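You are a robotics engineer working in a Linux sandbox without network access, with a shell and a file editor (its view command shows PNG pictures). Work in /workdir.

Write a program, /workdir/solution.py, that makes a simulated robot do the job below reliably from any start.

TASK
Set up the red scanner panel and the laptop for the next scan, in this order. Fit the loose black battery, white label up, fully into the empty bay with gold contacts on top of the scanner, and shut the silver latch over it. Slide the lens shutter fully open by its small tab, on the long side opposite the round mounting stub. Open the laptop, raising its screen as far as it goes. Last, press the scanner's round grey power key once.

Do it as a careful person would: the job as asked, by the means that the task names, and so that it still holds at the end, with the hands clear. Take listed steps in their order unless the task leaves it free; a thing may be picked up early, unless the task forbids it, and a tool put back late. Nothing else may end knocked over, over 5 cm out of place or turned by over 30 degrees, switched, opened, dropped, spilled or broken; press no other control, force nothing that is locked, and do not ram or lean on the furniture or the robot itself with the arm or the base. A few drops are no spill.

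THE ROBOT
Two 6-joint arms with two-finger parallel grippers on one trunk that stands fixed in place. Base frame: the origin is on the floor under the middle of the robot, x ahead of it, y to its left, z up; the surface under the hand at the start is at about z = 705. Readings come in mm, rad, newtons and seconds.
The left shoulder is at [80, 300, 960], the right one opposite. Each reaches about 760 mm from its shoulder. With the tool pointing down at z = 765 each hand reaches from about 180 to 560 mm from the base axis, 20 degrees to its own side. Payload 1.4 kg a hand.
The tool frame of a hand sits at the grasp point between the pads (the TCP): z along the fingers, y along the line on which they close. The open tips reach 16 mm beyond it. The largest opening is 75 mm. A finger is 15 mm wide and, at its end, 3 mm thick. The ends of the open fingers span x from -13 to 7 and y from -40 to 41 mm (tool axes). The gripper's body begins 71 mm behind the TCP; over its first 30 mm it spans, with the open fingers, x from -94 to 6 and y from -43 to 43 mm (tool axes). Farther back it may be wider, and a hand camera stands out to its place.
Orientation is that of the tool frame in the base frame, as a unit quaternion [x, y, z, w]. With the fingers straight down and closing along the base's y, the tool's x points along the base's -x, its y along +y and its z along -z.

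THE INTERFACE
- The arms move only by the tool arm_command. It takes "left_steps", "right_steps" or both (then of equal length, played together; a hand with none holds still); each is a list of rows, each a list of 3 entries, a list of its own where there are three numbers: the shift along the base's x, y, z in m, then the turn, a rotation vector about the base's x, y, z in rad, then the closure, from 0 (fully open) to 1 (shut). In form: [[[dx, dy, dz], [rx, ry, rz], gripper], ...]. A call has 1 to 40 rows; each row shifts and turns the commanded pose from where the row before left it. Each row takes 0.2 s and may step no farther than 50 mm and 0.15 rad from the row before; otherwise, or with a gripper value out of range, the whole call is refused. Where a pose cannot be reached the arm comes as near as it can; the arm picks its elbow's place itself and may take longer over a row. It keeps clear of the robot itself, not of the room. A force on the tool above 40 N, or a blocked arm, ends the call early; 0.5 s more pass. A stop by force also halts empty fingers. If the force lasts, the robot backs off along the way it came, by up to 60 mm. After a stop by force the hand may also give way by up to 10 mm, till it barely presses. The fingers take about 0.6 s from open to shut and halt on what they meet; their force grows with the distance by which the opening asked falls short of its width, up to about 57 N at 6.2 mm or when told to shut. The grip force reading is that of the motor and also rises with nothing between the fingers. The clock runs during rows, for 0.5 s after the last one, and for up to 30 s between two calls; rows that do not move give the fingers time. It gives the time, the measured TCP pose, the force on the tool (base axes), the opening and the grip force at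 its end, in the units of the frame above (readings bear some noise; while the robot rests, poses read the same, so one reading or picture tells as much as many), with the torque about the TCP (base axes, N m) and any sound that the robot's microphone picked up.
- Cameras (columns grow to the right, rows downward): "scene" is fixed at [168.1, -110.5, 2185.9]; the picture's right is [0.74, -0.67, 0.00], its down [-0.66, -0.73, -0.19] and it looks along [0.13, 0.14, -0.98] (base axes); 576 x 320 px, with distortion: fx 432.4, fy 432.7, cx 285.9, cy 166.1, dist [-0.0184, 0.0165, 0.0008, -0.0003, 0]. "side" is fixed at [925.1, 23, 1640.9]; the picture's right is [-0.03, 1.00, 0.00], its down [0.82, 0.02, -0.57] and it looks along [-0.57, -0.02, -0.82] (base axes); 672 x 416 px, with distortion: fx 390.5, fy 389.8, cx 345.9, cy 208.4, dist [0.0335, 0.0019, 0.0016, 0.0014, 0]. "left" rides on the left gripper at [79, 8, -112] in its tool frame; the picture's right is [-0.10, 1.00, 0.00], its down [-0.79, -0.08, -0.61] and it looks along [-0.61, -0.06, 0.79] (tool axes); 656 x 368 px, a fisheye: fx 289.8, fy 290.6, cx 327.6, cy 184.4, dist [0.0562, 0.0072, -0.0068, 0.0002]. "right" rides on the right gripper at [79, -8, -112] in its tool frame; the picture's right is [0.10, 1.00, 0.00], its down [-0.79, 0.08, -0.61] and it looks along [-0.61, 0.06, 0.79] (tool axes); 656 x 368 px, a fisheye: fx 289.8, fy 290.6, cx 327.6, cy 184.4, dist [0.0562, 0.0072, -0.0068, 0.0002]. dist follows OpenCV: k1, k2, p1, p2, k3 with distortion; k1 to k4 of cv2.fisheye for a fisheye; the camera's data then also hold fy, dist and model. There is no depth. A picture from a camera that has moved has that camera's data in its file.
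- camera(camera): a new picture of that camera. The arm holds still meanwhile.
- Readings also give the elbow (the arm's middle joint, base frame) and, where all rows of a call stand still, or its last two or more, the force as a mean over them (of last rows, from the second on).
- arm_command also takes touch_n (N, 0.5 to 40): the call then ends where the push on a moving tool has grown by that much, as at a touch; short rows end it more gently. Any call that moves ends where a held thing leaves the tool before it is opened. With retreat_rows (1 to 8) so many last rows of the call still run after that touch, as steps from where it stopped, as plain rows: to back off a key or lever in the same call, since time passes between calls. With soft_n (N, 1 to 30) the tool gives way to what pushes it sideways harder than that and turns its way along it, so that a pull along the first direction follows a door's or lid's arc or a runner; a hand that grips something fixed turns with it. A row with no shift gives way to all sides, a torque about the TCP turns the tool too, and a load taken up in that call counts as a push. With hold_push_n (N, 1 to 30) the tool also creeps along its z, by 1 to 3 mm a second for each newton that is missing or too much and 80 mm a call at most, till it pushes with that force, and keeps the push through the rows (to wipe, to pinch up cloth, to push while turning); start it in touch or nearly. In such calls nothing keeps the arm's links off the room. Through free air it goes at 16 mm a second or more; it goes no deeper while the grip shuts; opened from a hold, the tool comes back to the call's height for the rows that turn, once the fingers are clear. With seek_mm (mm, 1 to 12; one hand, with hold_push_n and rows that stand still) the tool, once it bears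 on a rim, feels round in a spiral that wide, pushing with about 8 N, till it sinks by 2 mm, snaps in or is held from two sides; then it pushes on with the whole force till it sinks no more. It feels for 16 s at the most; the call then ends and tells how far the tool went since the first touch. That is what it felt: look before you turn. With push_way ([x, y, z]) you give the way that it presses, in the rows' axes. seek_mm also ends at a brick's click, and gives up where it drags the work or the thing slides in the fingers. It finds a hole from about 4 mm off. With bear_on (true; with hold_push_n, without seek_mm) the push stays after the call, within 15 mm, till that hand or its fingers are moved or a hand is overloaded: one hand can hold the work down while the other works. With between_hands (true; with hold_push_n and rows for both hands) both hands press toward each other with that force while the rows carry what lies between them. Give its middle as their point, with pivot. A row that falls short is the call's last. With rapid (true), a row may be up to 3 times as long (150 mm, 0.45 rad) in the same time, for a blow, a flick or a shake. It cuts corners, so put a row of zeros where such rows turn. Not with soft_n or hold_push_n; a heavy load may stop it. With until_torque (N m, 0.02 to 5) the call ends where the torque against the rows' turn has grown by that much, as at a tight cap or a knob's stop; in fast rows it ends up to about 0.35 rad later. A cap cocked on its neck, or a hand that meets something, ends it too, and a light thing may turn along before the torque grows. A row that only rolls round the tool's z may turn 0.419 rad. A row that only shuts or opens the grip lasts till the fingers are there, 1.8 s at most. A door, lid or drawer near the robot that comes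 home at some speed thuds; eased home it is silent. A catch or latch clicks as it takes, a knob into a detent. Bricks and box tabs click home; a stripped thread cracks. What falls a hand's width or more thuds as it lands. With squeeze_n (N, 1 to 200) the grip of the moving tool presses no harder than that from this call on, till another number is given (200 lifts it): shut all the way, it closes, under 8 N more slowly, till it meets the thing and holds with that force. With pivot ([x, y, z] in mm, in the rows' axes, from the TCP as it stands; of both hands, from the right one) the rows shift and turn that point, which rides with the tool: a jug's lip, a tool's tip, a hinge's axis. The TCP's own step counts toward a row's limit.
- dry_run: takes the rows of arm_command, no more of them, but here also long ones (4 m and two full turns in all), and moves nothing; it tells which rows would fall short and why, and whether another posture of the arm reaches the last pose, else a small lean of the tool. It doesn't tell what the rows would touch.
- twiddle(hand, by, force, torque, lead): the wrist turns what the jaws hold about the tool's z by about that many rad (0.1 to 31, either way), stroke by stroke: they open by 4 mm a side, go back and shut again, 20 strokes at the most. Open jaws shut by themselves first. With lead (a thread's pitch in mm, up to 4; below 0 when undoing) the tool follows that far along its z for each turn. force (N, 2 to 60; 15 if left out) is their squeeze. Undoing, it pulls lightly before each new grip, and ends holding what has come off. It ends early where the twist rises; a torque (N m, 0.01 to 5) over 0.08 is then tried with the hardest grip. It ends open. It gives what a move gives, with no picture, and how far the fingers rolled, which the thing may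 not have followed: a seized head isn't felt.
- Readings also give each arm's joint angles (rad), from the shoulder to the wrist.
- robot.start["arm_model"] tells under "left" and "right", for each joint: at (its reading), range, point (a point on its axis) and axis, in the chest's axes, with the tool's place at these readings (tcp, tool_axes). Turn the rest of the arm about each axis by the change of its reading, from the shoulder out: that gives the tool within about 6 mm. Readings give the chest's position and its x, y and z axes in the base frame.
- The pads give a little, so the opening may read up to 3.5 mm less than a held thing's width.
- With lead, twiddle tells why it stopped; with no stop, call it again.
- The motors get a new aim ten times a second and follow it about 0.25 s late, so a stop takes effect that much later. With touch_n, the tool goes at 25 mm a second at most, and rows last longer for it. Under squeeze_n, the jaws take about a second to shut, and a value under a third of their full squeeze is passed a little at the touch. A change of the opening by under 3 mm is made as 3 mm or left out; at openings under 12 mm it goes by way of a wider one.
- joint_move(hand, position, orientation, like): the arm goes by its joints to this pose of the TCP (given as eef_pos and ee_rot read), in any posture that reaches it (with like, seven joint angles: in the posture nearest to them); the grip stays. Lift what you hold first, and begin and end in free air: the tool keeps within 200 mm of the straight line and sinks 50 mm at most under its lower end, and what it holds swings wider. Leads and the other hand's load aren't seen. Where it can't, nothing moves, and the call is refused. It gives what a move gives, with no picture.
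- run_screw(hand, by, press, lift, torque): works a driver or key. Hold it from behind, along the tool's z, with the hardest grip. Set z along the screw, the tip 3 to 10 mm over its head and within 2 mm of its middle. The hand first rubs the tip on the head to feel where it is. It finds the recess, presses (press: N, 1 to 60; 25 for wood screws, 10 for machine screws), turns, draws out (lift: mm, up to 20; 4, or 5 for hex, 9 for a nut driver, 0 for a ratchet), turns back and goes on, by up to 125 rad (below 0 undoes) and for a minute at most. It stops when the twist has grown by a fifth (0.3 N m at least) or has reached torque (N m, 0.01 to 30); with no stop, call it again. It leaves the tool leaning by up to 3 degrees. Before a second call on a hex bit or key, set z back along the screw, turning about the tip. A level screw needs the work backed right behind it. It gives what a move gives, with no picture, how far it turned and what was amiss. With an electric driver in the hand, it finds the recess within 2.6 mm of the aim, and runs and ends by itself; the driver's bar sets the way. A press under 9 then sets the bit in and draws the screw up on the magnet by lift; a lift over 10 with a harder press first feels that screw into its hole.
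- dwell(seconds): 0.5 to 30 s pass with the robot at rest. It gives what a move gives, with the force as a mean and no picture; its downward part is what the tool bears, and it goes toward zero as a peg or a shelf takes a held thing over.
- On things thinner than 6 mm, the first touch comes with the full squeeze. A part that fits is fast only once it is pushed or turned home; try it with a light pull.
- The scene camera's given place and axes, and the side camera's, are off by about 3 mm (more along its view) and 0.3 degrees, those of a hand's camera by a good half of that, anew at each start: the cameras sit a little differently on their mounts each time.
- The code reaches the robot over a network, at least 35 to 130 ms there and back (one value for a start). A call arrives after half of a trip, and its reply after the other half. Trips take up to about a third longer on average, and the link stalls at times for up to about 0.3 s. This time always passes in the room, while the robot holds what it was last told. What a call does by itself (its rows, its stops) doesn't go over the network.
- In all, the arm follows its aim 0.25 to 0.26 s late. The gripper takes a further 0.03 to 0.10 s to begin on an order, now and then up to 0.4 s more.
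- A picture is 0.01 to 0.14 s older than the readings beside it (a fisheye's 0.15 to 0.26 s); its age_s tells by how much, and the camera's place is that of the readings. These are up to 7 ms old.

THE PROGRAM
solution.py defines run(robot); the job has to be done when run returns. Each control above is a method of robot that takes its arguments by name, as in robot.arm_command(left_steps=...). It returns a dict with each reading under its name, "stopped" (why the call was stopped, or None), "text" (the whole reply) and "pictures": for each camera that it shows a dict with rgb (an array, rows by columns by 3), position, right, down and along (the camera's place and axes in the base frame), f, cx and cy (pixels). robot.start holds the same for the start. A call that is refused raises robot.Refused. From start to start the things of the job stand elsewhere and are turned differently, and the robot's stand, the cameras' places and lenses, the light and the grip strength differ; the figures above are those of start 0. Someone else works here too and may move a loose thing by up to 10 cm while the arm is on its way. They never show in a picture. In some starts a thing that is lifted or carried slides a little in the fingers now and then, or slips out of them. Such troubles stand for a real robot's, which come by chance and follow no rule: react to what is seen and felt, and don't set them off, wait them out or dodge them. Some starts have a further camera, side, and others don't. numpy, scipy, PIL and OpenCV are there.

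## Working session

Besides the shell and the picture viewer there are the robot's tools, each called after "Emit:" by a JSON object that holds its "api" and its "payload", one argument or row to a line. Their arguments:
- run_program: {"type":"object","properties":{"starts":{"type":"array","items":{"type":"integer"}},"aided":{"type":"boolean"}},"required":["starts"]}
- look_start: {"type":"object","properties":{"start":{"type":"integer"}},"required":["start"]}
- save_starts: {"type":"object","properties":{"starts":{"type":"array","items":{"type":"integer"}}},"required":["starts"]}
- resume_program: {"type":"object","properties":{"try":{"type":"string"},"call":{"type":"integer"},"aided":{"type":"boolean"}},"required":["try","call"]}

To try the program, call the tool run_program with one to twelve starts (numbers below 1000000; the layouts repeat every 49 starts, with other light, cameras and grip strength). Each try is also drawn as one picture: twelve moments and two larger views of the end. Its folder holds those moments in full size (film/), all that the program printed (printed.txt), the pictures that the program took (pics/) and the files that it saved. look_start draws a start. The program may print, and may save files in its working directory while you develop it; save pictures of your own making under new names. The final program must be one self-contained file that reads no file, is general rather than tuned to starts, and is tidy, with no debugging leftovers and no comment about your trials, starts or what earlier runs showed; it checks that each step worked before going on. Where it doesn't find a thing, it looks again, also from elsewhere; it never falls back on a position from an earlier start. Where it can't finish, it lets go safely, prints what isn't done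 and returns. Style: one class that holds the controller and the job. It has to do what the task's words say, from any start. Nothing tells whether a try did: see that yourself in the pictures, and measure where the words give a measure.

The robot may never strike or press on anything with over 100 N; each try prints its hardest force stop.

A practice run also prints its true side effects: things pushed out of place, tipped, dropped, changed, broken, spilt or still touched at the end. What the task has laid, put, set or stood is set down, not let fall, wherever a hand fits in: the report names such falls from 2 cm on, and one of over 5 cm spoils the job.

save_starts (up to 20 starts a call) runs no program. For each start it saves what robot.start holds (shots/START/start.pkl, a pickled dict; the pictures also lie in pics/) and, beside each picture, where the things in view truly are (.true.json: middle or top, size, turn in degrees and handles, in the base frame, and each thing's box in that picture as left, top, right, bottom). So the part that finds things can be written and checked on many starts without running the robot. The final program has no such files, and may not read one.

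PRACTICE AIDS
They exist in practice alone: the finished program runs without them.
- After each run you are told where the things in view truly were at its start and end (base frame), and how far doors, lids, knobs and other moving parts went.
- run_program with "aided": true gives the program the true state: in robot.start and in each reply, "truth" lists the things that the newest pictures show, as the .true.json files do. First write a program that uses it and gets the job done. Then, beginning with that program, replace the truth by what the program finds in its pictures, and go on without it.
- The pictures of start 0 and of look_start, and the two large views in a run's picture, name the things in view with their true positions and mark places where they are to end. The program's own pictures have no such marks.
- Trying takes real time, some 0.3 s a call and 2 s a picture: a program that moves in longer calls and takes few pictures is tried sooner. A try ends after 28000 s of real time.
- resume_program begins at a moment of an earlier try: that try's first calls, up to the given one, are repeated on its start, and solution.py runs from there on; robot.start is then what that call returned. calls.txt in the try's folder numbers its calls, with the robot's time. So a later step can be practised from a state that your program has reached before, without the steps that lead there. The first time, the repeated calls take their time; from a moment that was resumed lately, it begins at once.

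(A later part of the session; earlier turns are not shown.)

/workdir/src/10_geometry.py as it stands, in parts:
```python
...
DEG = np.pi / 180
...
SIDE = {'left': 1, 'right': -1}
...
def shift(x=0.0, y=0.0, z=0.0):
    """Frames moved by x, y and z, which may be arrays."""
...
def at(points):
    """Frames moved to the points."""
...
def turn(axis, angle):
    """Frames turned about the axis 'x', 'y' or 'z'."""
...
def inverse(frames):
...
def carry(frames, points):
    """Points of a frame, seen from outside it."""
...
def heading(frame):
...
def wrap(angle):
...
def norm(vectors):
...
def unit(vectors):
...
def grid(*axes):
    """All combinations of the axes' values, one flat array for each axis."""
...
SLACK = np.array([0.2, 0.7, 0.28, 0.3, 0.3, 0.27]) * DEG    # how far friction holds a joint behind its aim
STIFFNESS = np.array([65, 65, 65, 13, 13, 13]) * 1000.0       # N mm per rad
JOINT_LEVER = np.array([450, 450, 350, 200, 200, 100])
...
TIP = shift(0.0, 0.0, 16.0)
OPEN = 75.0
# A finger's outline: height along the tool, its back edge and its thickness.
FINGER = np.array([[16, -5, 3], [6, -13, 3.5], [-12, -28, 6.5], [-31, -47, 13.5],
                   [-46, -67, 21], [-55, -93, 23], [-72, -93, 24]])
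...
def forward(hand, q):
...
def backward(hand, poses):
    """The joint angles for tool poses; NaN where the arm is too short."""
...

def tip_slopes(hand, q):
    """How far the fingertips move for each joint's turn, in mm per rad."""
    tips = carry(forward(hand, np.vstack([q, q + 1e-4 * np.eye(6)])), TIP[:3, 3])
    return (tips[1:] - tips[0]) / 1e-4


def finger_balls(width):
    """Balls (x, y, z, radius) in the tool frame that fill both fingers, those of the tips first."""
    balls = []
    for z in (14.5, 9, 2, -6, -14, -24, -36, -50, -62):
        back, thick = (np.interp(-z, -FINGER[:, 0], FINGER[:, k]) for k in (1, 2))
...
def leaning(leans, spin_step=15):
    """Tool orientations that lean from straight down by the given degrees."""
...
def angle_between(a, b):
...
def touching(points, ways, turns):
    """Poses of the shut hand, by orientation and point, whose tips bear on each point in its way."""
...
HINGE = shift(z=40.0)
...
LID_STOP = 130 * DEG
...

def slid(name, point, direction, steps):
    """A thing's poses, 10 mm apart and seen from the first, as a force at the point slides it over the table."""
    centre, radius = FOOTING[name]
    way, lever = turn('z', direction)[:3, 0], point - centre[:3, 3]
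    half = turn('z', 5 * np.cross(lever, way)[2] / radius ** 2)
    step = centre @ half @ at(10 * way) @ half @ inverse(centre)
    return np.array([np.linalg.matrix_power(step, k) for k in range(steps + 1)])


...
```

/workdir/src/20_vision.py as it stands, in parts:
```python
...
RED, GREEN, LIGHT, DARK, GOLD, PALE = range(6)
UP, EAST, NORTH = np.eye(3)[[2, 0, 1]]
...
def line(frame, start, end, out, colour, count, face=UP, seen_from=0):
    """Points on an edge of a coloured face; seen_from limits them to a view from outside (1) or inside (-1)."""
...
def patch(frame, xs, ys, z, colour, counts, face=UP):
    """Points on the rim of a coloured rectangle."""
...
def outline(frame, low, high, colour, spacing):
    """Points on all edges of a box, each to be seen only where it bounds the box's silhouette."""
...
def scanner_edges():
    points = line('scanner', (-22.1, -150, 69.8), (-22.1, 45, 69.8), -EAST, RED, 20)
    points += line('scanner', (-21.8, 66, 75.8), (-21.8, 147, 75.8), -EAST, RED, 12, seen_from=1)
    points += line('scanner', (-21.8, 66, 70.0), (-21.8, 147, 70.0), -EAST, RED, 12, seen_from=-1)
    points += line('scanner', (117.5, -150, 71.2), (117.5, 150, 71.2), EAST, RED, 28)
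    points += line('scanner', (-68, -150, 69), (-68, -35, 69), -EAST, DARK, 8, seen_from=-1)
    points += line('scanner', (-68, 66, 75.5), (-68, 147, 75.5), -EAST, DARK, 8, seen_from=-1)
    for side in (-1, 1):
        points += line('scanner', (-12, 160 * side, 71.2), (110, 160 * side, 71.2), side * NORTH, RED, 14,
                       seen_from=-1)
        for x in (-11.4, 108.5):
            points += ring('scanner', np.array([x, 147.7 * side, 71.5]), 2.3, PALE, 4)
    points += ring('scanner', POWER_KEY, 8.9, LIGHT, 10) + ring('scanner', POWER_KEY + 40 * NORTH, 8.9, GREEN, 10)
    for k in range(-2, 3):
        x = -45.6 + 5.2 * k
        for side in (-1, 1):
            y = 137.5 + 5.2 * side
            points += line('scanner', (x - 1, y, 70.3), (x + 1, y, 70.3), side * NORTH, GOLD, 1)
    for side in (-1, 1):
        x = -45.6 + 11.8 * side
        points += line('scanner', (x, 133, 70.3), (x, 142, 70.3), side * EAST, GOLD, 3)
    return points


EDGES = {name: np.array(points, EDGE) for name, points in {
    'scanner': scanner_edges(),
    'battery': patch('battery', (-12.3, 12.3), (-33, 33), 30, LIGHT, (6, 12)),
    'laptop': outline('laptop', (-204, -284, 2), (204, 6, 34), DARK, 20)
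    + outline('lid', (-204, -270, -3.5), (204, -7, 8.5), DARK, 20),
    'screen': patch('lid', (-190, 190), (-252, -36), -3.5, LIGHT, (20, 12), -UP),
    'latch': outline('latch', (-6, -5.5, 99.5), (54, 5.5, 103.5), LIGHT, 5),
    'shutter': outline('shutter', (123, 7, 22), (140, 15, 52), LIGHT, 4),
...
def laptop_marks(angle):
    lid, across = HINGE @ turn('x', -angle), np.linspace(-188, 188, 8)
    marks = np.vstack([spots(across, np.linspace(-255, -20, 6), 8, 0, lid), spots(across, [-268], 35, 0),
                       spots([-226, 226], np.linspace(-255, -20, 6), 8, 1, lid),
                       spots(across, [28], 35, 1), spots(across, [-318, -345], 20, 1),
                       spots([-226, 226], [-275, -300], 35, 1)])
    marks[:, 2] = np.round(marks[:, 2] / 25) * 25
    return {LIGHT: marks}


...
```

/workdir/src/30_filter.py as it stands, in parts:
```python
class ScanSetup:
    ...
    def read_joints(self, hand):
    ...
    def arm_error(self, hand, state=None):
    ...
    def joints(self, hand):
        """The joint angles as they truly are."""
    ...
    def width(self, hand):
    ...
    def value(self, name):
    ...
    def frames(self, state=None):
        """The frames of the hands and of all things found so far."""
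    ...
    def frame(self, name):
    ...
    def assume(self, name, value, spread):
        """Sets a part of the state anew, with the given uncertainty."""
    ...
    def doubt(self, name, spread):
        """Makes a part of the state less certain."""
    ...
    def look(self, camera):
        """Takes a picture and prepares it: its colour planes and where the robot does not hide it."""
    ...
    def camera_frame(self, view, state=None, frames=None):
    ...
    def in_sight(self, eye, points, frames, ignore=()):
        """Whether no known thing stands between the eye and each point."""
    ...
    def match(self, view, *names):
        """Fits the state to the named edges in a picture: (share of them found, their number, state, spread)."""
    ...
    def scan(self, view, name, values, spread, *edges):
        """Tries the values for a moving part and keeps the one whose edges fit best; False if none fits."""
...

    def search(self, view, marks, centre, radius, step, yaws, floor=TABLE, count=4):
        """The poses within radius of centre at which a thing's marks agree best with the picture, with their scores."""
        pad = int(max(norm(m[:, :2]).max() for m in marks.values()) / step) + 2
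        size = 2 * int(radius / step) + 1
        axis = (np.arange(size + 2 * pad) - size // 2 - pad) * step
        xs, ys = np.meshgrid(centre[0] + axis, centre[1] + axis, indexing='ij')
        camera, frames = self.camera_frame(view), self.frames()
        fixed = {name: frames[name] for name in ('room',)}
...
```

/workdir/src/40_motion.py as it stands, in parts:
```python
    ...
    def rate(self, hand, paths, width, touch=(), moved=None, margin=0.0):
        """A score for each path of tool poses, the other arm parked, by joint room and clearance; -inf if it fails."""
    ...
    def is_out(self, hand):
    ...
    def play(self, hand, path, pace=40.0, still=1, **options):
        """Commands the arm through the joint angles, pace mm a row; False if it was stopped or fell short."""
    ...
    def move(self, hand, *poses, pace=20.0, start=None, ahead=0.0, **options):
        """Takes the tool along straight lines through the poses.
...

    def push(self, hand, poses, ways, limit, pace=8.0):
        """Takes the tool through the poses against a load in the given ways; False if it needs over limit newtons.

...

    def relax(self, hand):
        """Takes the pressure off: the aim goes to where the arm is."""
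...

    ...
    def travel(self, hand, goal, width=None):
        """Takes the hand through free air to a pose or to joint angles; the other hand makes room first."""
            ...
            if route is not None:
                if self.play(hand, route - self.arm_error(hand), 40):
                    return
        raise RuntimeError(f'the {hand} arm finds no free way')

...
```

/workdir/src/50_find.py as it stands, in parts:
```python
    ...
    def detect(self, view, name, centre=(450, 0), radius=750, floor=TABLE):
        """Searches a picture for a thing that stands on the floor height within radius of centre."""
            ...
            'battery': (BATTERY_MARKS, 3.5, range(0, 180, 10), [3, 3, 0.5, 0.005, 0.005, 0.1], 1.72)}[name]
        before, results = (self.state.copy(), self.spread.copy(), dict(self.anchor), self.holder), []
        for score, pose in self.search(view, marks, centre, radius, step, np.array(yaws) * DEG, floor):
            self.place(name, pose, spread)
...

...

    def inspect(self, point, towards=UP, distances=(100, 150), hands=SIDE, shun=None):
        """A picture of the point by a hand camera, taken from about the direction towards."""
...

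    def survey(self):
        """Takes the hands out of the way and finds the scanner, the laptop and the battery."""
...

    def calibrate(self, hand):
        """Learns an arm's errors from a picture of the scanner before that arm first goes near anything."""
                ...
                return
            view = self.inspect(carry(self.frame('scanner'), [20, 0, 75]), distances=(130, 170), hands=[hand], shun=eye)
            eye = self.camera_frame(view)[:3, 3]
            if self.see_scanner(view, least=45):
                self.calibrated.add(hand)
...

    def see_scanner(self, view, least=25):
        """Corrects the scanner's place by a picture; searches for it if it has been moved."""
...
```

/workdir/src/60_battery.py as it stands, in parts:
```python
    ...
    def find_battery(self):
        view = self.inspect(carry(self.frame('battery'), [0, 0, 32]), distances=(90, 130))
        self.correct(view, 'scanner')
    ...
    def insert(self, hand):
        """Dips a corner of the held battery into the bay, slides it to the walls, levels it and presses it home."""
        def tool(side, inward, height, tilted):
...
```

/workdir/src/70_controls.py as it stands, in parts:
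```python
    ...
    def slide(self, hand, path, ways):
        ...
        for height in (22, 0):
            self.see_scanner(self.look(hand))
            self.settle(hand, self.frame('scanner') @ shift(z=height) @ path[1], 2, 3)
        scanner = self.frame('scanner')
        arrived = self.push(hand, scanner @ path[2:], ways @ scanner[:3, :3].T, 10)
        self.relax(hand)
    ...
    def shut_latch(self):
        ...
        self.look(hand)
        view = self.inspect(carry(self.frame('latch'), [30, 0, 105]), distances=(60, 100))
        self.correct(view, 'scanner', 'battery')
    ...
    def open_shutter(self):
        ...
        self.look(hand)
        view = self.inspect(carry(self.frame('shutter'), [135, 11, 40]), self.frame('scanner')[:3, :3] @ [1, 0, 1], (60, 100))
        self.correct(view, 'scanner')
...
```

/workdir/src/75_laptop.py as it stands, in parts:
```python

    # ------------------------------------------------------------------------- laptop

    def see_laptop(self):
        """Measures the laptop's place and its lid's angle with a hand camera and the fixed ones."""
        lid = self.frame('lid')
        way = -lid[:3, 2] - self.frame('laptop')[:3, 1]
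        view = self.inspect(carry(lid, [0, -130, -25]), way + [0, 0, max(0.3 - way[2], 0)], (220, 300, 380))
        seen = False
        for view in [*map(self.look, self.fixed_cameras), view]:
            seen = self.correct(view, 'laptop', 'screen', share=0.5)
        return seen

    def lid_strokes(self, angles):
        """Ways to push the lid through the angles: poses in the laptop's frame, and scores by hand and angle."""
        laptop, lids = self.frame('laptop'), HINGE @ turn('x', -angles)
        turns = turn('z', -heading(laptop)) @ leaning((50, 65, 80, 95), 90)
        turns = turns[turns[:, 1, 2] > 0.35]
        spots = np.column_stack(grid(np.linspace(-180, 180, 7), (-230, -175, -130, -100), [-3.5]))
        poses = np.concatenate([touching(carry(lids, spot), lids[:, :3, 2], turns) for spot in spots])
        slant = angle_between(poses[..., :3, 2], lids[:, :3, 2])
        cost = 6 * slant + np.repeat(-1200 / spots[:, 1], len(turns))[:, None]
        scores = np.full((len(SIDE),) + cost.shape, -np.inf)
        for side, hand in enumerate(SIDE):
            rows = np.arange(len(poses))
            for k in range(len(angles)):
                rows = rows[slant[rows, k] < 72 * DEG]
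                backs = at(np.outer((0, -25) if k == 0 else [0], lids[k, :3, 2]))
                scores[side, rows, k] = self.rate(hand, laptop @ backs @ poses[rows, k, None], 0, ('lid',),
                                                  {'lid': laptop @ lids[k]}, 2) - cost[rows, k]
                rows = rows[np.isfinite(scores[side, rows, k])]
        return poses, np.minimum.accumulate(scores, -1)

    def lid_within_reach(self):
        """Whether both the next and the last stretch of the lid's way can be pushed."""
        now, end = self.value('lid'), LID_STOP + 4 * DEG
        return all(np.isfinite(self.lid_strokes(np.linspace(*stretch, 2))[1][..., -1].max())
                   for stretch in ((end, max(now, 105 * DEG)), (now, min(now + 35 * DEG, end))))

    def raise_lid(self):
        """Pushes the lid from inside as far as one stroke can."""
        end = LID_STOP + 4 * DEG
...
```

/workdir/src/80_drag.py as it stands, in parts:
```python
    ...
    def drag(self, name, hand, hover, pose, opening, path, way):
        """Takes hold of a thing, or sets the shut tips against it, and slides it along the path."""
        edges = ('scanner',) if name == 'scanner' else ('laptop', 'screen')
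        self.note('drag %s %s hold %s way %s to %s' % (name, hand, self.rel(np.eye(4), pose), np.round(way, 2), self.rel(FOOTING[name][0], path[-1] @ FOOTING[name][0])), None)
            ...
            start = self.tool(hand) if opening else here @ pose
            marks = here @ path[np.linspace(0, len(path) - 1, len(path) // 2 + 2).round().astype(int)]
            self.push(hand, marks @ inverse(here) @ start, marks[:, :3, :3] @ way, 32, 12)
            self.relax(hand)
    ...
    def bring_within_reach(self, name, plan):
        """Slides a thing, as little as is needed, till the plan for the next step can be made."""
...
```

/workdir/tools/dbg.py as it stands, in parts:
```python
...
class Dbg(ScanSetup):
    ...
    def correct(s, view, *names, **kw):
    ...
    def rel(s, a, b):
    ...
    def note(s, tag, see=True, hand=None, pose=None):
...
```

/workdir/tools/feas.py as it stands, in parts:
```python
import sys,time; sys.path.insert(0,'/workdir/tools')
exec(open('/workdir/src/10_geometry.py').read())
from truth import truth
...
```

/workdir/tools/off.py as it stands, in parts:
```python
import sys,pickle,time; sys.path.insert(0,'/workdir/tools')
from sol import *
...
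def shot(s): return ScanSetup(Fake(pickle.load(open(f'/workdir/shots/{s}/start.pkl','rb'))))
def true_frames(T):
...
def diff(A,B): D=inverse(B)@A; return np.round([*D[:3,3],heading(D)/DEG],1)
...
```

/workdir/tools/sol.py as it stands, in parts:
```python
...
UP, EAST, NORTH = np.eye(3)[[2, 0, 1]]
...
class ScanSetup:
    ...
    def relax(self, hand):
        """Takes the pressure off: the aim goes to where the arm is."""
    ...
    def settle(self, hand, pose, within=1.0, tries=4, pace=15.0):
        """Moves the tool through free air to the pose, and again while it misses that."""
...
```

```bash
cd /workdir; python3 - <<'E'
import re
def sub(f,a,b,cnt=1):
    s=open(f).read(); assert a in s,(f,a); open(f,'w').write(s.replace(a,b) if cnt==0 else s.replace(a,b,cnt))
def between(f,a,b,new):
    s=open(f).read(); i=s.index(a); k=s.index(b,i) if b else len(s); open(f,'w').write(s[:i]+new+s[k:])
open('tools/ed.py','w').write('''def sub(f,a,b,cnt=1):
    f='/workdir/src/'+f; s=open(f).read(); assert a in s,(f,a); open(f,'w').write(s.replace(a,b) if cnt==0 else s.replace(a,b,cnt))
def between(f,a,b,new):
    f='/workdir/src/'+f; s=open(f).read(); i=s.index(a); k=s.index(b,i) if b else len(s); open(f,'w').write(s[:i]+new+s[k:])
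''')
E
python3 - <<'E'
import sys; sys.path.insert(0,'/workdir/tools')
from ed import *
sub('10_geometry.py','np.array([65, 65, 65, 13, 13, 13])','np.array([80, 80, 80, 10, 10, 10])')
sub('10_geometry.py','''def tip_slopes(hand, q):
    """How far the fingertips move for each joint's turn, in mm per rad."""
    tips = carry(forward(hand, np.vstack([q, q + 1e-4 * np.eye(6)])), TIP[:3, 3])
    return (tips[1:] - tips[0]) / 1e-4
''','''def tip_slopes(hand, q):
    """How far the fingertips move for each joint's turn, in mm per rad."""
    tips = carry(forward(hand, q[..., None, :] + 1e-4 * np.eye(7, 6)), TIP[:3, 3])
    return (tips[..., :6, :] - tips[..., 6:, :]) / 1e-4


def softness(hand, q, ways):
    """How far the fingertips give under a force in the ways, in mm per N."""
    return (tip_slopes(hand, q) @ ways[..., None])[..., 0] ** 2 @ (1 / STIFFNESS)
''')
sub('10_geometry.py','OPEN = 75.0\n','''OPEN = 75.0
CAMERA = shift(79, 0, -112) @ turn('y', -0.657) @ turn('z', np.pi / 2)
''')
between('40_motion.py','    def push(','    def relax','''    def push(self, hand, poses, ways, limit, load=0.0, pace=8.0):
        """Takes the tool through the poses against a load in the given ways, but with limit newtons at the most.

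        The aim runs ahead by what the joints give under the load, which is learnt from how far the tool falls behind.
        """
        start, ahead, aside, k = self.tool(hand), np.zeros(6), np.zeros(3), 0
        for _ in range(2 * len(poses) + 8):
            goal, give = at(aside) @ poses[k], load * self.give(hand, ways[k])
            if not self.move(hand, goal, pace=pace, start=start, ahead=give - ahead):
                return
            start, ahead, soft = goal, give, softness(hand, self.joints(hand), ways[k])
            error = ((poses[k] - self.tool(hand)) @ TIP)[:3, 3]
            behind = error @ ways[k]
            spare = min(limit * soft, 110) - load * soft - behind
            load = max(load + min(behind, spare, 25) / soft, 0)
            aside = np.clip(aside + 0.5 * (error - behind * ways[k]), -20, 20)
            self.note('push %d %.1f N %.1f mm soft %.1f' % (k, load, behind, soft), False, hand, poses[k])
            if behind < (10 if k < len(poses) - 1 else 1.5):
                k += 1
            elif spare < 1:
                return
            if k == len(poses):
                return

''')
sub('40_motion.py','''                if self.play(hand, route - self.arm_error(hand), 40):
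                    return
''','''                arrived = self.play(hand, route - self.arm_error(hand), 40)
                if arrived and self.holder != hand:
                    self.aim[hand] = self.read_joints(hand) + self.trail[hand]
                if arrived:
                    return
''')
between('50_find.py','    def inspect(','    def survey','''    def inspect(self, points, towards=UP, distances=(230, 270), hands=SIDE, shun=None):
        """A picture of the points by a hand camera, taken from about the direction towards."""
        points = np.atleast_2d(points)
        middle, turns = points.mean(0), leaning((0, 20, 40, 60, 80), 30)
        poses = np.concatenate([at(middle) @ turns @ at(-carry(CAMERA, distance * unit(np.array([0, -0.3, 1]))))
                                for distance in distances])
        eyes = carry(poses, CAMERA[:3, 3])
        right, down, _ = np.moveaxis(unit(carry(inverse(poses @ CAMERA), points)), -1, 0)
        shown = ((np.abs(right) < 0.8) & (np.abs(down) < 0.52) & (down < np.maximum(np.abs(right) - 0.25, 0))
                 & self.in_sight(eyes[:, None], points, self.frames()))
        cost = 25 * angle_between(eyes - middle, towards) + norm(eyes - middle) / 30 - 40 * shown.mean(1)
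        if shun is not None:
            cost += 20 * np.exp(-norm(eyes - shun) / 60)
        best = (-np.inf, None, None)
        for hand in hands:
            way = np.nan_to_num(norm((backward(hand, poses) - self.joints(hand)) * JOINT_LEVER))
            score = self.rate(hand, poses[:, None], self.width(hand), margin=25) - cost - way / 80
            score += 6 * self.is_out(hand)
            if score.max() > best[0]:
                best = score.max(), hand, poses[score.argmax()]
        if best[1] is None:
            raise RuntimeError('no hand can get a view')
        self.travel(*best[1:])
        return self.look(best[1])

''')
sub('50_find.py','distances=(130, 170)','distances=(255, 295)')
sub('60_battery.py','distances=(90, 130)','distances=(215, 255)')
sub('70_controls.py','distances=(60, 100)','distances=(190, 230)')
sub('70_controls.py','[1, 0, 1], (60, 100)','[1, 0, 1], (190, 230)')
sub('80_drag.py','distances=(130, 170)','distances=(255, 295)')
E
tools/build.sh; tools/py <<'E'
print(CAMERA.round(2))
q=np.array([0.,0.9,1.2,0.,1.57,0]); print(forward('left',q).round(2),softness('left',q,np.eye(3)))
E
```

```text
[[   0.     -0.79   -0.61   79.  ]
 [   1.      0.      0.      0.  ]
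 [   0.     -0.61    0.79 -112.  ]
 [   0.      0.      0.      1.  ]]
[[-5.0000e-01  0.0000e+00  8.6000e-01  7.1359e+02]
 [ 0.0000e+00  1.0000e+00 -0.0000e+00  2.9987e+02]
 [-8.6000e-01 -0.0000e+00 -5.0000e-01  8.9306e+02]
 [ 0.0000e+00  0.0000e+00  0.0000e+00  1.0000e+00]] [ 3.5836332   9.08472754 11.61952627]
```

```bash
cd /workdir; python3 - <<'E'
import sys; sys.path.insert(0,'/workdir/tools')
from ed import *
sub('20_vision.py','''    'laptop': outline('laptop', (-204, -284, 2), (204, 6, 34), DARK, 20)
    + outline('lid', (-204, -270, -3.5), (204, -7, 8.5), DARK, 20),
    'screen': patch('lid', (-190, 190), (-252, -36), -3.5, LIGHT, (20, 12), -UP),
''','''    'laptop': [edge for edge in outline('laptop', (-204, -284, 2), (204, 6, 34), DARK, 14) if edge[0][1] < -30],
    'screen': patch('lid', (-192, 192), (-250, -33), -3.5, LIGHT, (20, 12), -UP),
''')
sub('20_vision.py',"    lid, across = HINGE @ turn('x', -angle), np","    lid, across = HINGE @ turn('x', -angle * (angle < 60 * DEG)), np")
sub('20_vision.py',"seen_from=-1)\n    points += line('scanner', (117.5, -150, 71.2), (117.5, 150, 71.2), EAST, RED, 28)","seen_from=-1)\n    points += line('scanner', (117.5, -150, 71.2), (117.5, 150, 71.2), EAST, RED, 28, seen_from=-1)")
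sub('50_find.py','''        before, results = (self''','''        yaws = np.array(yaws) * DEG
        if name != 'battery' and name in self.anchor:
            yaws = yaws[np.abs(wrap(yaws - heading(self.frame(name)))) < 60 * DEG]
        before, results = (self''')
sub('50_find.py','step, np.array(yaws) * DEG, floor','step, yaws, floor')
between('50_find.py','    def see_scanner',None,'''    def see(self, view, name, least=25):
        """Corrects the place of the scanner or the laptop by a picture; searches for it if it has been moved."""
        return (self.correct(view, name, share=0.68, least=least)
                or self.detect(view, name, self.frame(name)[:2, 3], 160))
''')
import re,glob
for f in glob.glob('/workdir/src/*.py'):
    s=open(f).read()
    s=s.replace("self.see_scanner(view, least=45)","self.see(view, 'scanner', least=45)").replace("self.see_scanner(self.look(hand))","self.see(self.look(hand), 'scanner')")
    s=s.replace("self.see_scanner(self.inspect(carry(self.frame(name), [20, 0, 75]), distances=(255, 295)))","self.see(self.inspect(carry(self.frame(name), [20, 0, 75]), distances=(255, 295)), name)")
    open(f,'w').write(s)
sub('70_controls.py',"arrived = self.push(hand, scanner @ path[2:], ways @ scanner[:3, :3].T, 10)","arrived = self.push(hand, scanner @ path[2:], ways @ scanner[:3, :3].T, 7)")
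sub('10_geometry.py','def slid(','''def lid_moment(angle):
    """What it takes to raise the lid against its friction and its weight, in N mm."""
    return 1100 + 600 * np.cos(angle)


def lid_ways(angles):
    """The ways to push the lid: square to it, but flatter while it is low, as the arms are soft upward."""
    return turn('x', -np.maximum(angles, 0.7 * angles + 27 * DEG))[:, :3, 2]


def slid(''')
open('/workdir/src/75_laptop.py','w').write('''
    # ------------------------------------------------------------------------- laptop

    def measure_laptop(self, view):
        """Corrects the laptop's place by the fixed cameras, and its lid's angle by a hand camera's view."""
        placed = [self.see(self.look(camera), 'laptop', least=18) for camera in self.fixed_cameras]
        return any(placed) and self.scan(view, 'lid', np.arange(15, 136, 6) * DEG, 3 * DEG, 'screen')

    def see_laptop(self):
        """Measures the laptop from where a hand camera sees the whole screen."""
        eye = None
        for _ in range(3):
            lid = self.frame('lid')
            way = -lid[:3, 2] - self.frame('laptop')[:3, 1]
            way[2] = max(way[2], 0)
            view = self.inspect(carry(lid, EDGES['screen']['point'][::4] - 2 * UP), way, (380, 460, 540), shun=eye)
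            eye = self.camera_frame(view)[:3, 3]
            if self.measure_laptop(view):
                return
        raise RuntimeError('the laptop is not to be seen')

    def lid_strokes(self, angles):
        """Ways to push the lid through the angles: poses in the laptop's frame, and scores by hand, way and angle."""
        laptop, lids = self.frame('laptop'), HINGE @ turn('x', -angles)
        turns = turn('z', -heading(laptop)) @ leaning((50, 65, 80, 95), 90)
        turns = turns[turns[:, 1, 2] > 0.35]
        spots = np.column_stack(grid(np.linspace(-180, 180, 7), (-242, -210, -170, -135, -105), [-3.5]))
        poses = np.concatenate([touching(carry(lids, spot), lids[:, :3, 2], turns) for spot in spots])
        slant = angle_between(poses[..., :3, 2], lids[:, :3, 2])
        force = lid_moment(angles) / np.repeat(-spots[:, 1], len(turns))[:, None]
        scores = np.full((len(SIDE),) + force.shape, -np.inf)
        for side, hand in enumerate(SIDE):
            rows = np.arange(len(poses))
            for k, way in enumerate(lid_ways(angles) @ laptop[:3, :3].T):
                rows = rows[(slant[rows, k] < 72 * DEG) & (force[rows, k] < 9.5)]
                paths = laptop @ at(np.outer((0, -25) if k == 0 else [0], lids[k, :3, 2])) @ poses[rows, k, None]
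                give = force[rows, k] * np.nan_to_num(softness(hand, backward(hand, paths[:, 0]), way))
                scores[side, rows, k] = (self.rate(hand, paths, 0, ('lid',), {'lid': laptop @ lids[k]}, 2)
                                         - 6 * slant[rows, k] - 1.5 * force[rows, k] - give / 12)
                rows = rows[np.isfinite(scores[side, rows, k])]
        return poses, np.minimum.accumulate(scores, -1)

    def lid_within_reach(self):
        """Whether both the next and the last stretch of the lid's way can be pushed."""
        now, end = self.value('lid'), LID_STOP + 3 * DEG
        return all(np.isfinite(self.lid_strokes(np.linspace(*stretch, 2))[1][..., -1].max())
                   for stretch in ((end, max(now, 110 * DEG)), (now, min(now + 35 * DEG, end))))

    def raise_lid(self):
        """Pushes the lid from inside as far as one stroke can, and draws back the way it came."""
        now, end = self.value('lid'), LID_STOP + 3 * DEG
        angles = np.linspace(now, end, int(abs(end - now) / (5 * DEG)) + 2)
        poses, scores = self.lid_strokes(angles)
        scores += 20 * angles + 6 * (angles == end) + [[[3 * self.is_out(hand)]] for hand in SIDE]
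        scores[..., 0] = -np.inf
        if not np.isfinite(scores.max()):
            raise RuntimeError('the lid is out of reach')
        side, index, last = np.unravel_index(scores.argmax(), scores.shape)
        hand, path, angles = list(SIDE)[side], poses[index, :last + 1], angles[:last + 1]
        self.note('stroke %s %s %s' % (hand, np.round(angles[[0, -1]] / DEG), self.rel(HINGE @ turn('x', -angles[0]), path[0] @ TIP)), None)
        hover = at(-25 * turn('x', -now)[:3, 2]) @ path[0]
        self.calibrate(hand)
        self.travel(hand, self.frame('laptop') @ hover, 0)
        self.correct(self.look(hand), 'screen')
        laptop = self.frame('laptop')
        self.settle(hand, laptop @ hover, 4, 2)
        load = lid_moment(now) / norm((inverse(HINGE) @ path[0] @ TIP)[1:3, 3])
        self.push(hand, laptop @ path, lid_ways(angles) @ laptop[:3, :3].T, load + 5, 0.4 * load)
        self.relax(hand)
        reached = norm((laptop @ path - self.tool(hand))[:, :3, 3]).argmin()
        self.move(hand, *laptop @ path[max(reached - 8, 0):reached][::-2], laptop @ (hover if reached < 8 else path[reached - 8]))
        self.assume('lid', angles[reached], 5 * DEG)
        self.note('lid by tip %.1f' % (self.value('lid') / DEG), None)
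        self.doubt('laptop', [6, 6, 0, 0, 0, 0.03])
        self.measure_laptop(self.look(hand))

    def open_laptop(self):
        for _ in range(6):
            self.see_laptop()
            self.note('lid %.1f laptop %s' % (self.value('lid') / DEG, self.rel(np.eye(4), self.frame('laptop') @ shift(-30.3, -137.65))), None)
            if self.value('lid') > LID_STOP - 3 * DEG:
                return True
            self.bring_within_reach('laptop', self.lid_within_reach)
            self.raise_lid()
        return False
''')
sub('80_drag.py',"marks[:, :3, :3] @ way, 32, 12)","marks[:, :3, :3] @ unit(way + 0.35 * UP * (name == 'laptop' and opening > 0)), 30, 8)")
sub('80_drag.py',"edges = ('scanner',) if name == 'scanner' else ('laptop', 'screen')","edges = ('scanner',) if name == 'scanner' else ('screen',)")
sub('80_drag.py',"len(path) // 2 + 2","int(len(path) / 1.5) + 1")
E
cat >> tools/dbg.py <<'E'
def _truth(s):
    T = getattr(s, 'truth', {})
    if 'laptop' in T and 'laptop lid' in T: print('   TRUE lid', T['laptop lid']['now'], 'laptop', T['laptop']['centre'], T['laptop']['yaw'], T['laptop']['tilt'])
E
sed -n 1,30p tools/dbg.py | head -5; grep -n "def run\|truth" exp/e9.py tools/explib.py | head; tools/build.sh; tools/py <<'E'
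t=time.time()
for s in range(0,60):
    j=shot(s); F=true_frames(s); o=''
    for c in j.fixed_cameras:
        v=j.look(c)
        for n in ('scanner','laptop'):
            ok=j.correct(v,n) if n in j.anchor else j.detect(v,n)
        o+=' %s %s %.2f %d %s'%(c,ok,*j.match(v,'laptop')[:2],diff(j.frame('laptop'),F['laptop'])) if 'laptop' in j.anchor else ' %s NONE'%c
    print(s,o)
print(time.time()-t)
E
```

```text
import pickle, time
class Dbg(ScanSetup):
    def __init__(s, robot):
exp/e9.py:1:def run(robot): guarded(robot, job)
tools/explib.py:7:        s.T={t['name']:t for t in robot.start.get('truth',[])}
tools/explib.py:10:        s.last=r if 't' in r else s.last; r['readings']={k:v for k,v in s.last.items() if k not in ('pictures','truth','readings')}; s.log.append(r)
tools/explib.py:11:        for t in r.get('truth',[]) or []: s.T[t['name']]=t
0  scene True 0.88 30 [-5.4  1.2  0.   0. ] side False 0.00 0 [-0.9  3.3  0.  -0.2]
1  scene True 0.88 38 [ 1.9 13.5  0.1 -0.4] side False 0.00 0 [ 2.7  6.3  0.  -0.4]
2  scene True 1.00 30 [-10.6   9.1   0.   -0. ] side True 0.98 41 [-1.6 -1.5  1.3 -0.3]
3  scene True 0.94 44 [ 1.5  6.4 -0.1 -0.4] side False 0.00 0 [ 2.4  4.2 -0.1 -0.4]
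4  scene True 0.97 30 [ 0.   8.6  0.  -0.2] side False 0.00 0 [ 2.7  4.4  0.  -0.3]
5  scene True 1.00 35 [ 7.   0.5  0.1 -0.3] side False 0.00 0 [ 2.7  3.2  0.1 -0.4]
6  scene True 1.00 29 [ 0.8  8.   0.  -0.2] side False 0.00 0 [-0.3  6.8  0.  -0.2]
7  scene True 0.98 53 [ 1.3  4.2 -0.2 -0.6] side False 0.00 0 [-0.9  2.2 -0.2 -0.4]
8  scene True 1.00 32 [ 0.6  0.3  0.  -0.6] side True 0.98 53 [ 0.3  1.6  0.1 -0.3]
9  scene True 1.00 39 [-9.2  2.1  0.  -0.1] side False 0.00 0 [-3.1  2.3  0.  -0.2]
10  scene True 0.94 33 [ 7.2  2.2 -0.  -0.3] side True 1.00 23 [-2.9  2.9 -0.1  0. ]
11  scene True 0.97 33 [-3.1 -1.2  0.1 -0.6] side True 1.00 29 [ 0.9  2.7 -0.1 -0.6]
12  scene True 1.00 21 [-4.3  1.6 -0.1 -0.5] side True 1.00 20 [-5.3  2.9 -0.3 -0.4]
13  scene True 0.89 39 [-5.8  2.2  0.2 -0.5] side False 0.00 0 [-4.5  4.   0.2 -0.5]
14  scene True 0.94 45 [-14.    3.   -0.2  -0.2] side True 0.96 49 [-6.3  2.7  0.1 -0.3]
15  scene True 0.91 32 [-0.4 -0.3  0.1 -0.4] side True 1.00 15 [ 1.2  2.9  0.  -0.4]
16  scene True 0.88 35 [-3.   5.6  0.1 -0.4] side False 0.00 0 [-0.8  3.8  0.1 -0.3]
17  scene True 0.90 44 [ 3.9 13.   0.  -0.5] side True 0.95 58 [-1.1 11.1  0.5 -0.5]
18  scene True 0.91 43 [-3.9  2.1 -0.1  0.2] side True 0.92 57 [-4.2  2.3  0.2  0. ]
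19  scene True 0.83 19 [ 4.4 11.2 -0.  -0.3] side False 0.73 11 [ 3.3  9.  -0.  -0.2]
20  scene True 0.95 40 [-1.8  9.4  0.1 -0. ] side True 0.93 39 [ 3.2  8.3 -0.  -0.3]
21  scene True 0.94 49 [ 2.  -0.1  0.  -0.5] side False 0.00 0 [ 2.4 -0.6  0.  -0.5]
22  scene True 1.00 52 [-7.2 -4.  -0.1 -0.3] side False 0.76 13 [-6.1 -1.9 -0.1 -0.3]
23  scene True 0.96 53 [-0.9  9.5 -0.  -0.5] side False 1.00 11 [ 0.9  6.7 -0.1 -0.3]
24  scene NONE side NONE
25  scene True 0.94 34 [ 1.7 -0.8  0.  -0.6] side False 1.00 8 [ 0.9  2.5  0.  -0.5]
26  scene True 0.95 52 [-3.2  7.5  0.  -0.2] side True 1.00 29 [-0.8 -2.4  1.3 -0.3]
27  scene True 0.90 44 [-3.7  6.1 -0.1 -0.6] side True 0.91 20 [-5.4  4.4  0.  -0.4]
28  scene True 1.00 35 [ 1.4  4.6 -0.  -0.4] side False 0.00 0 [ 0.2  3.1  0.  -0.4]
29  scene True 1.00 21 [  14.7 -284.1   -0.   179.6] side False 0.00 0 [  13.7 -283.2   -0.   179.7]
30  scene True 0.96 25 [-1.1 -2.7 -0.  -1.1] side True 0.95 53 [-4.3  2.  -0.4 -0.5]
31  scene True 0.91 39 [-2.6  3.8  0.1 -0.1] side False 0.67 12 [-1.6  0.3  0.1 -0.2]
32  scene True 0.89 31 [ 6.   9.1  0.1 -0.3] side True 0.90 35 [ 0.4  7.5  0.4 -0.3]
33  scene True 0.83 24 [-3.2  5.4  0.  -0.5] side False 0.75 6 [-2.8  5.8  0.  -0.4]
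34  scene True 0.97 32 [-5.672e+02 -4.024e+02  1.000e-01  8.690e+01] side True 0.61 14 [-5.675e+02 -4.034e+02  2.000e-01  8.710e+01]
35  scene True 0.88 38 [-5.   2.  -0.  -0.1] side False 0.00 0 [-1.   1.7 -0.  -0.2]
36  scene True 0.84 41 [-22.1  11.    0.   -0.7] side True 0.77 43 [-24.3   6.9   1.4  -0.7]
37  scene True 0.89 31 [ 3.4 10.   0.1 -0.7] side True 0.94 17 [-2.1  5.8 -0.3 -0.5]
38  scene True 0.96 49 [-0.4  1.7  0.  -0.5] side False 0.92 11 [-0.2  4.6  0.  -0.4]
39  scene NONE side NONE
40  scene True 1.00 32 [-4.9  7.   0.  -0.2] side False 0.00 0 [-2.6  4.5  0.  -0.3]
41  scene True 0.89 34 [-0.4 -0.7  0.  -0.1] side False 0.00 0 [-0.9  1.1  0.  -0.1]
42  scene True 0.98 42 [ 0.9 -1.8 -0.  -0.7] side False 0.00 0 [-0.8  0.1  0.  -0.5]
43  scene True 0.90 19 [-64.4 -95.6   0.   93.8] side False 0.68 13 [-69.2 -96.8   0.   93.7]
44  scene True 0.94 33 [ 4.1 -2.5  0.  -0.3] side False 0.00 0 [ 2.4 -2.2  0.  -0.3]
45  scene True 0.97 38 [-7.2  4.7  0.  -0.5] side True 0.98 49 [-4.3  3.   0.3 -0.5]
46  scene True 0.98 40 [ 0.1  6.1 -0.1  0.2] side False 0.00 0 [ 2.2  2.  -0.1  0.1]
47  scene True 0.93 40 [ 4.1 10.3  0.1 -0.4] side True 1.00 16 [ 2.4  6.6  0.1 -0.5]
48  scene True 0.91 39 [-1.5  5.2  0.  -0.3] side True 0.98 53 [-4.9  4.2  0.2 -0.3]
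49  scene True 1.00 40 [ 0.1  1.1 -0.1 -0. ] side False 1.00 10 [ 3.8  1.3 -0.1 -0.1]
50  scene True 0.78 18 [-69.  -76.1  -0.   97.2] side False 0.37 7 [-70.7 -77.3  -0.   97.2]
51  scene True 0.92 34 [ 1.6  8.8 -0.  -0.1] side False 0.00 0 [ 3.1  0.7 -0.  -0.1]
52  scene True 0.96 44 [-7.8  4.6 -0.  -0.2] side True 0.91 21 [ 0.2  2.1 -0.1 -0.2]
53  scene True 0.98 43 [-2.5  3.7  0.  -0.2] side False 0.00 0 [ 1.9  1.4  0.  -0.4]
54  scene True 1.00 31 [ -30.7 -933.3    0.   177. ] side True 0.65 24 [-2.750e+01 -9.342e+02  5.000e-01  1.771e+02]
55  scene True 1.00 41 [-1.9  7.1  0.1 -0.2] side True 0.69 35 [ 4.7  8.4  0.1 -0.3]
56  scene True 1.00 31 [-5.  0.  0.  0.] side False 0.00 0 [-4.2  2.   0.   0.1]
57  scene True 1.00 33 [ 6.1 12.   0.1 -0.5] side True 0.86 50 [ 1.9  7.7  0.3 -0.5]
58  scene True 0.89 34 [-1.9  3.9  0.  -0.3] side False 0.00 0 [-1.8  5.   0.  -0.3]
59  scene NONE side True 0.93 26 [-6.720e+01 -1.934e+02  1.000e-01  9.370e+01]
56.70539689064026
```

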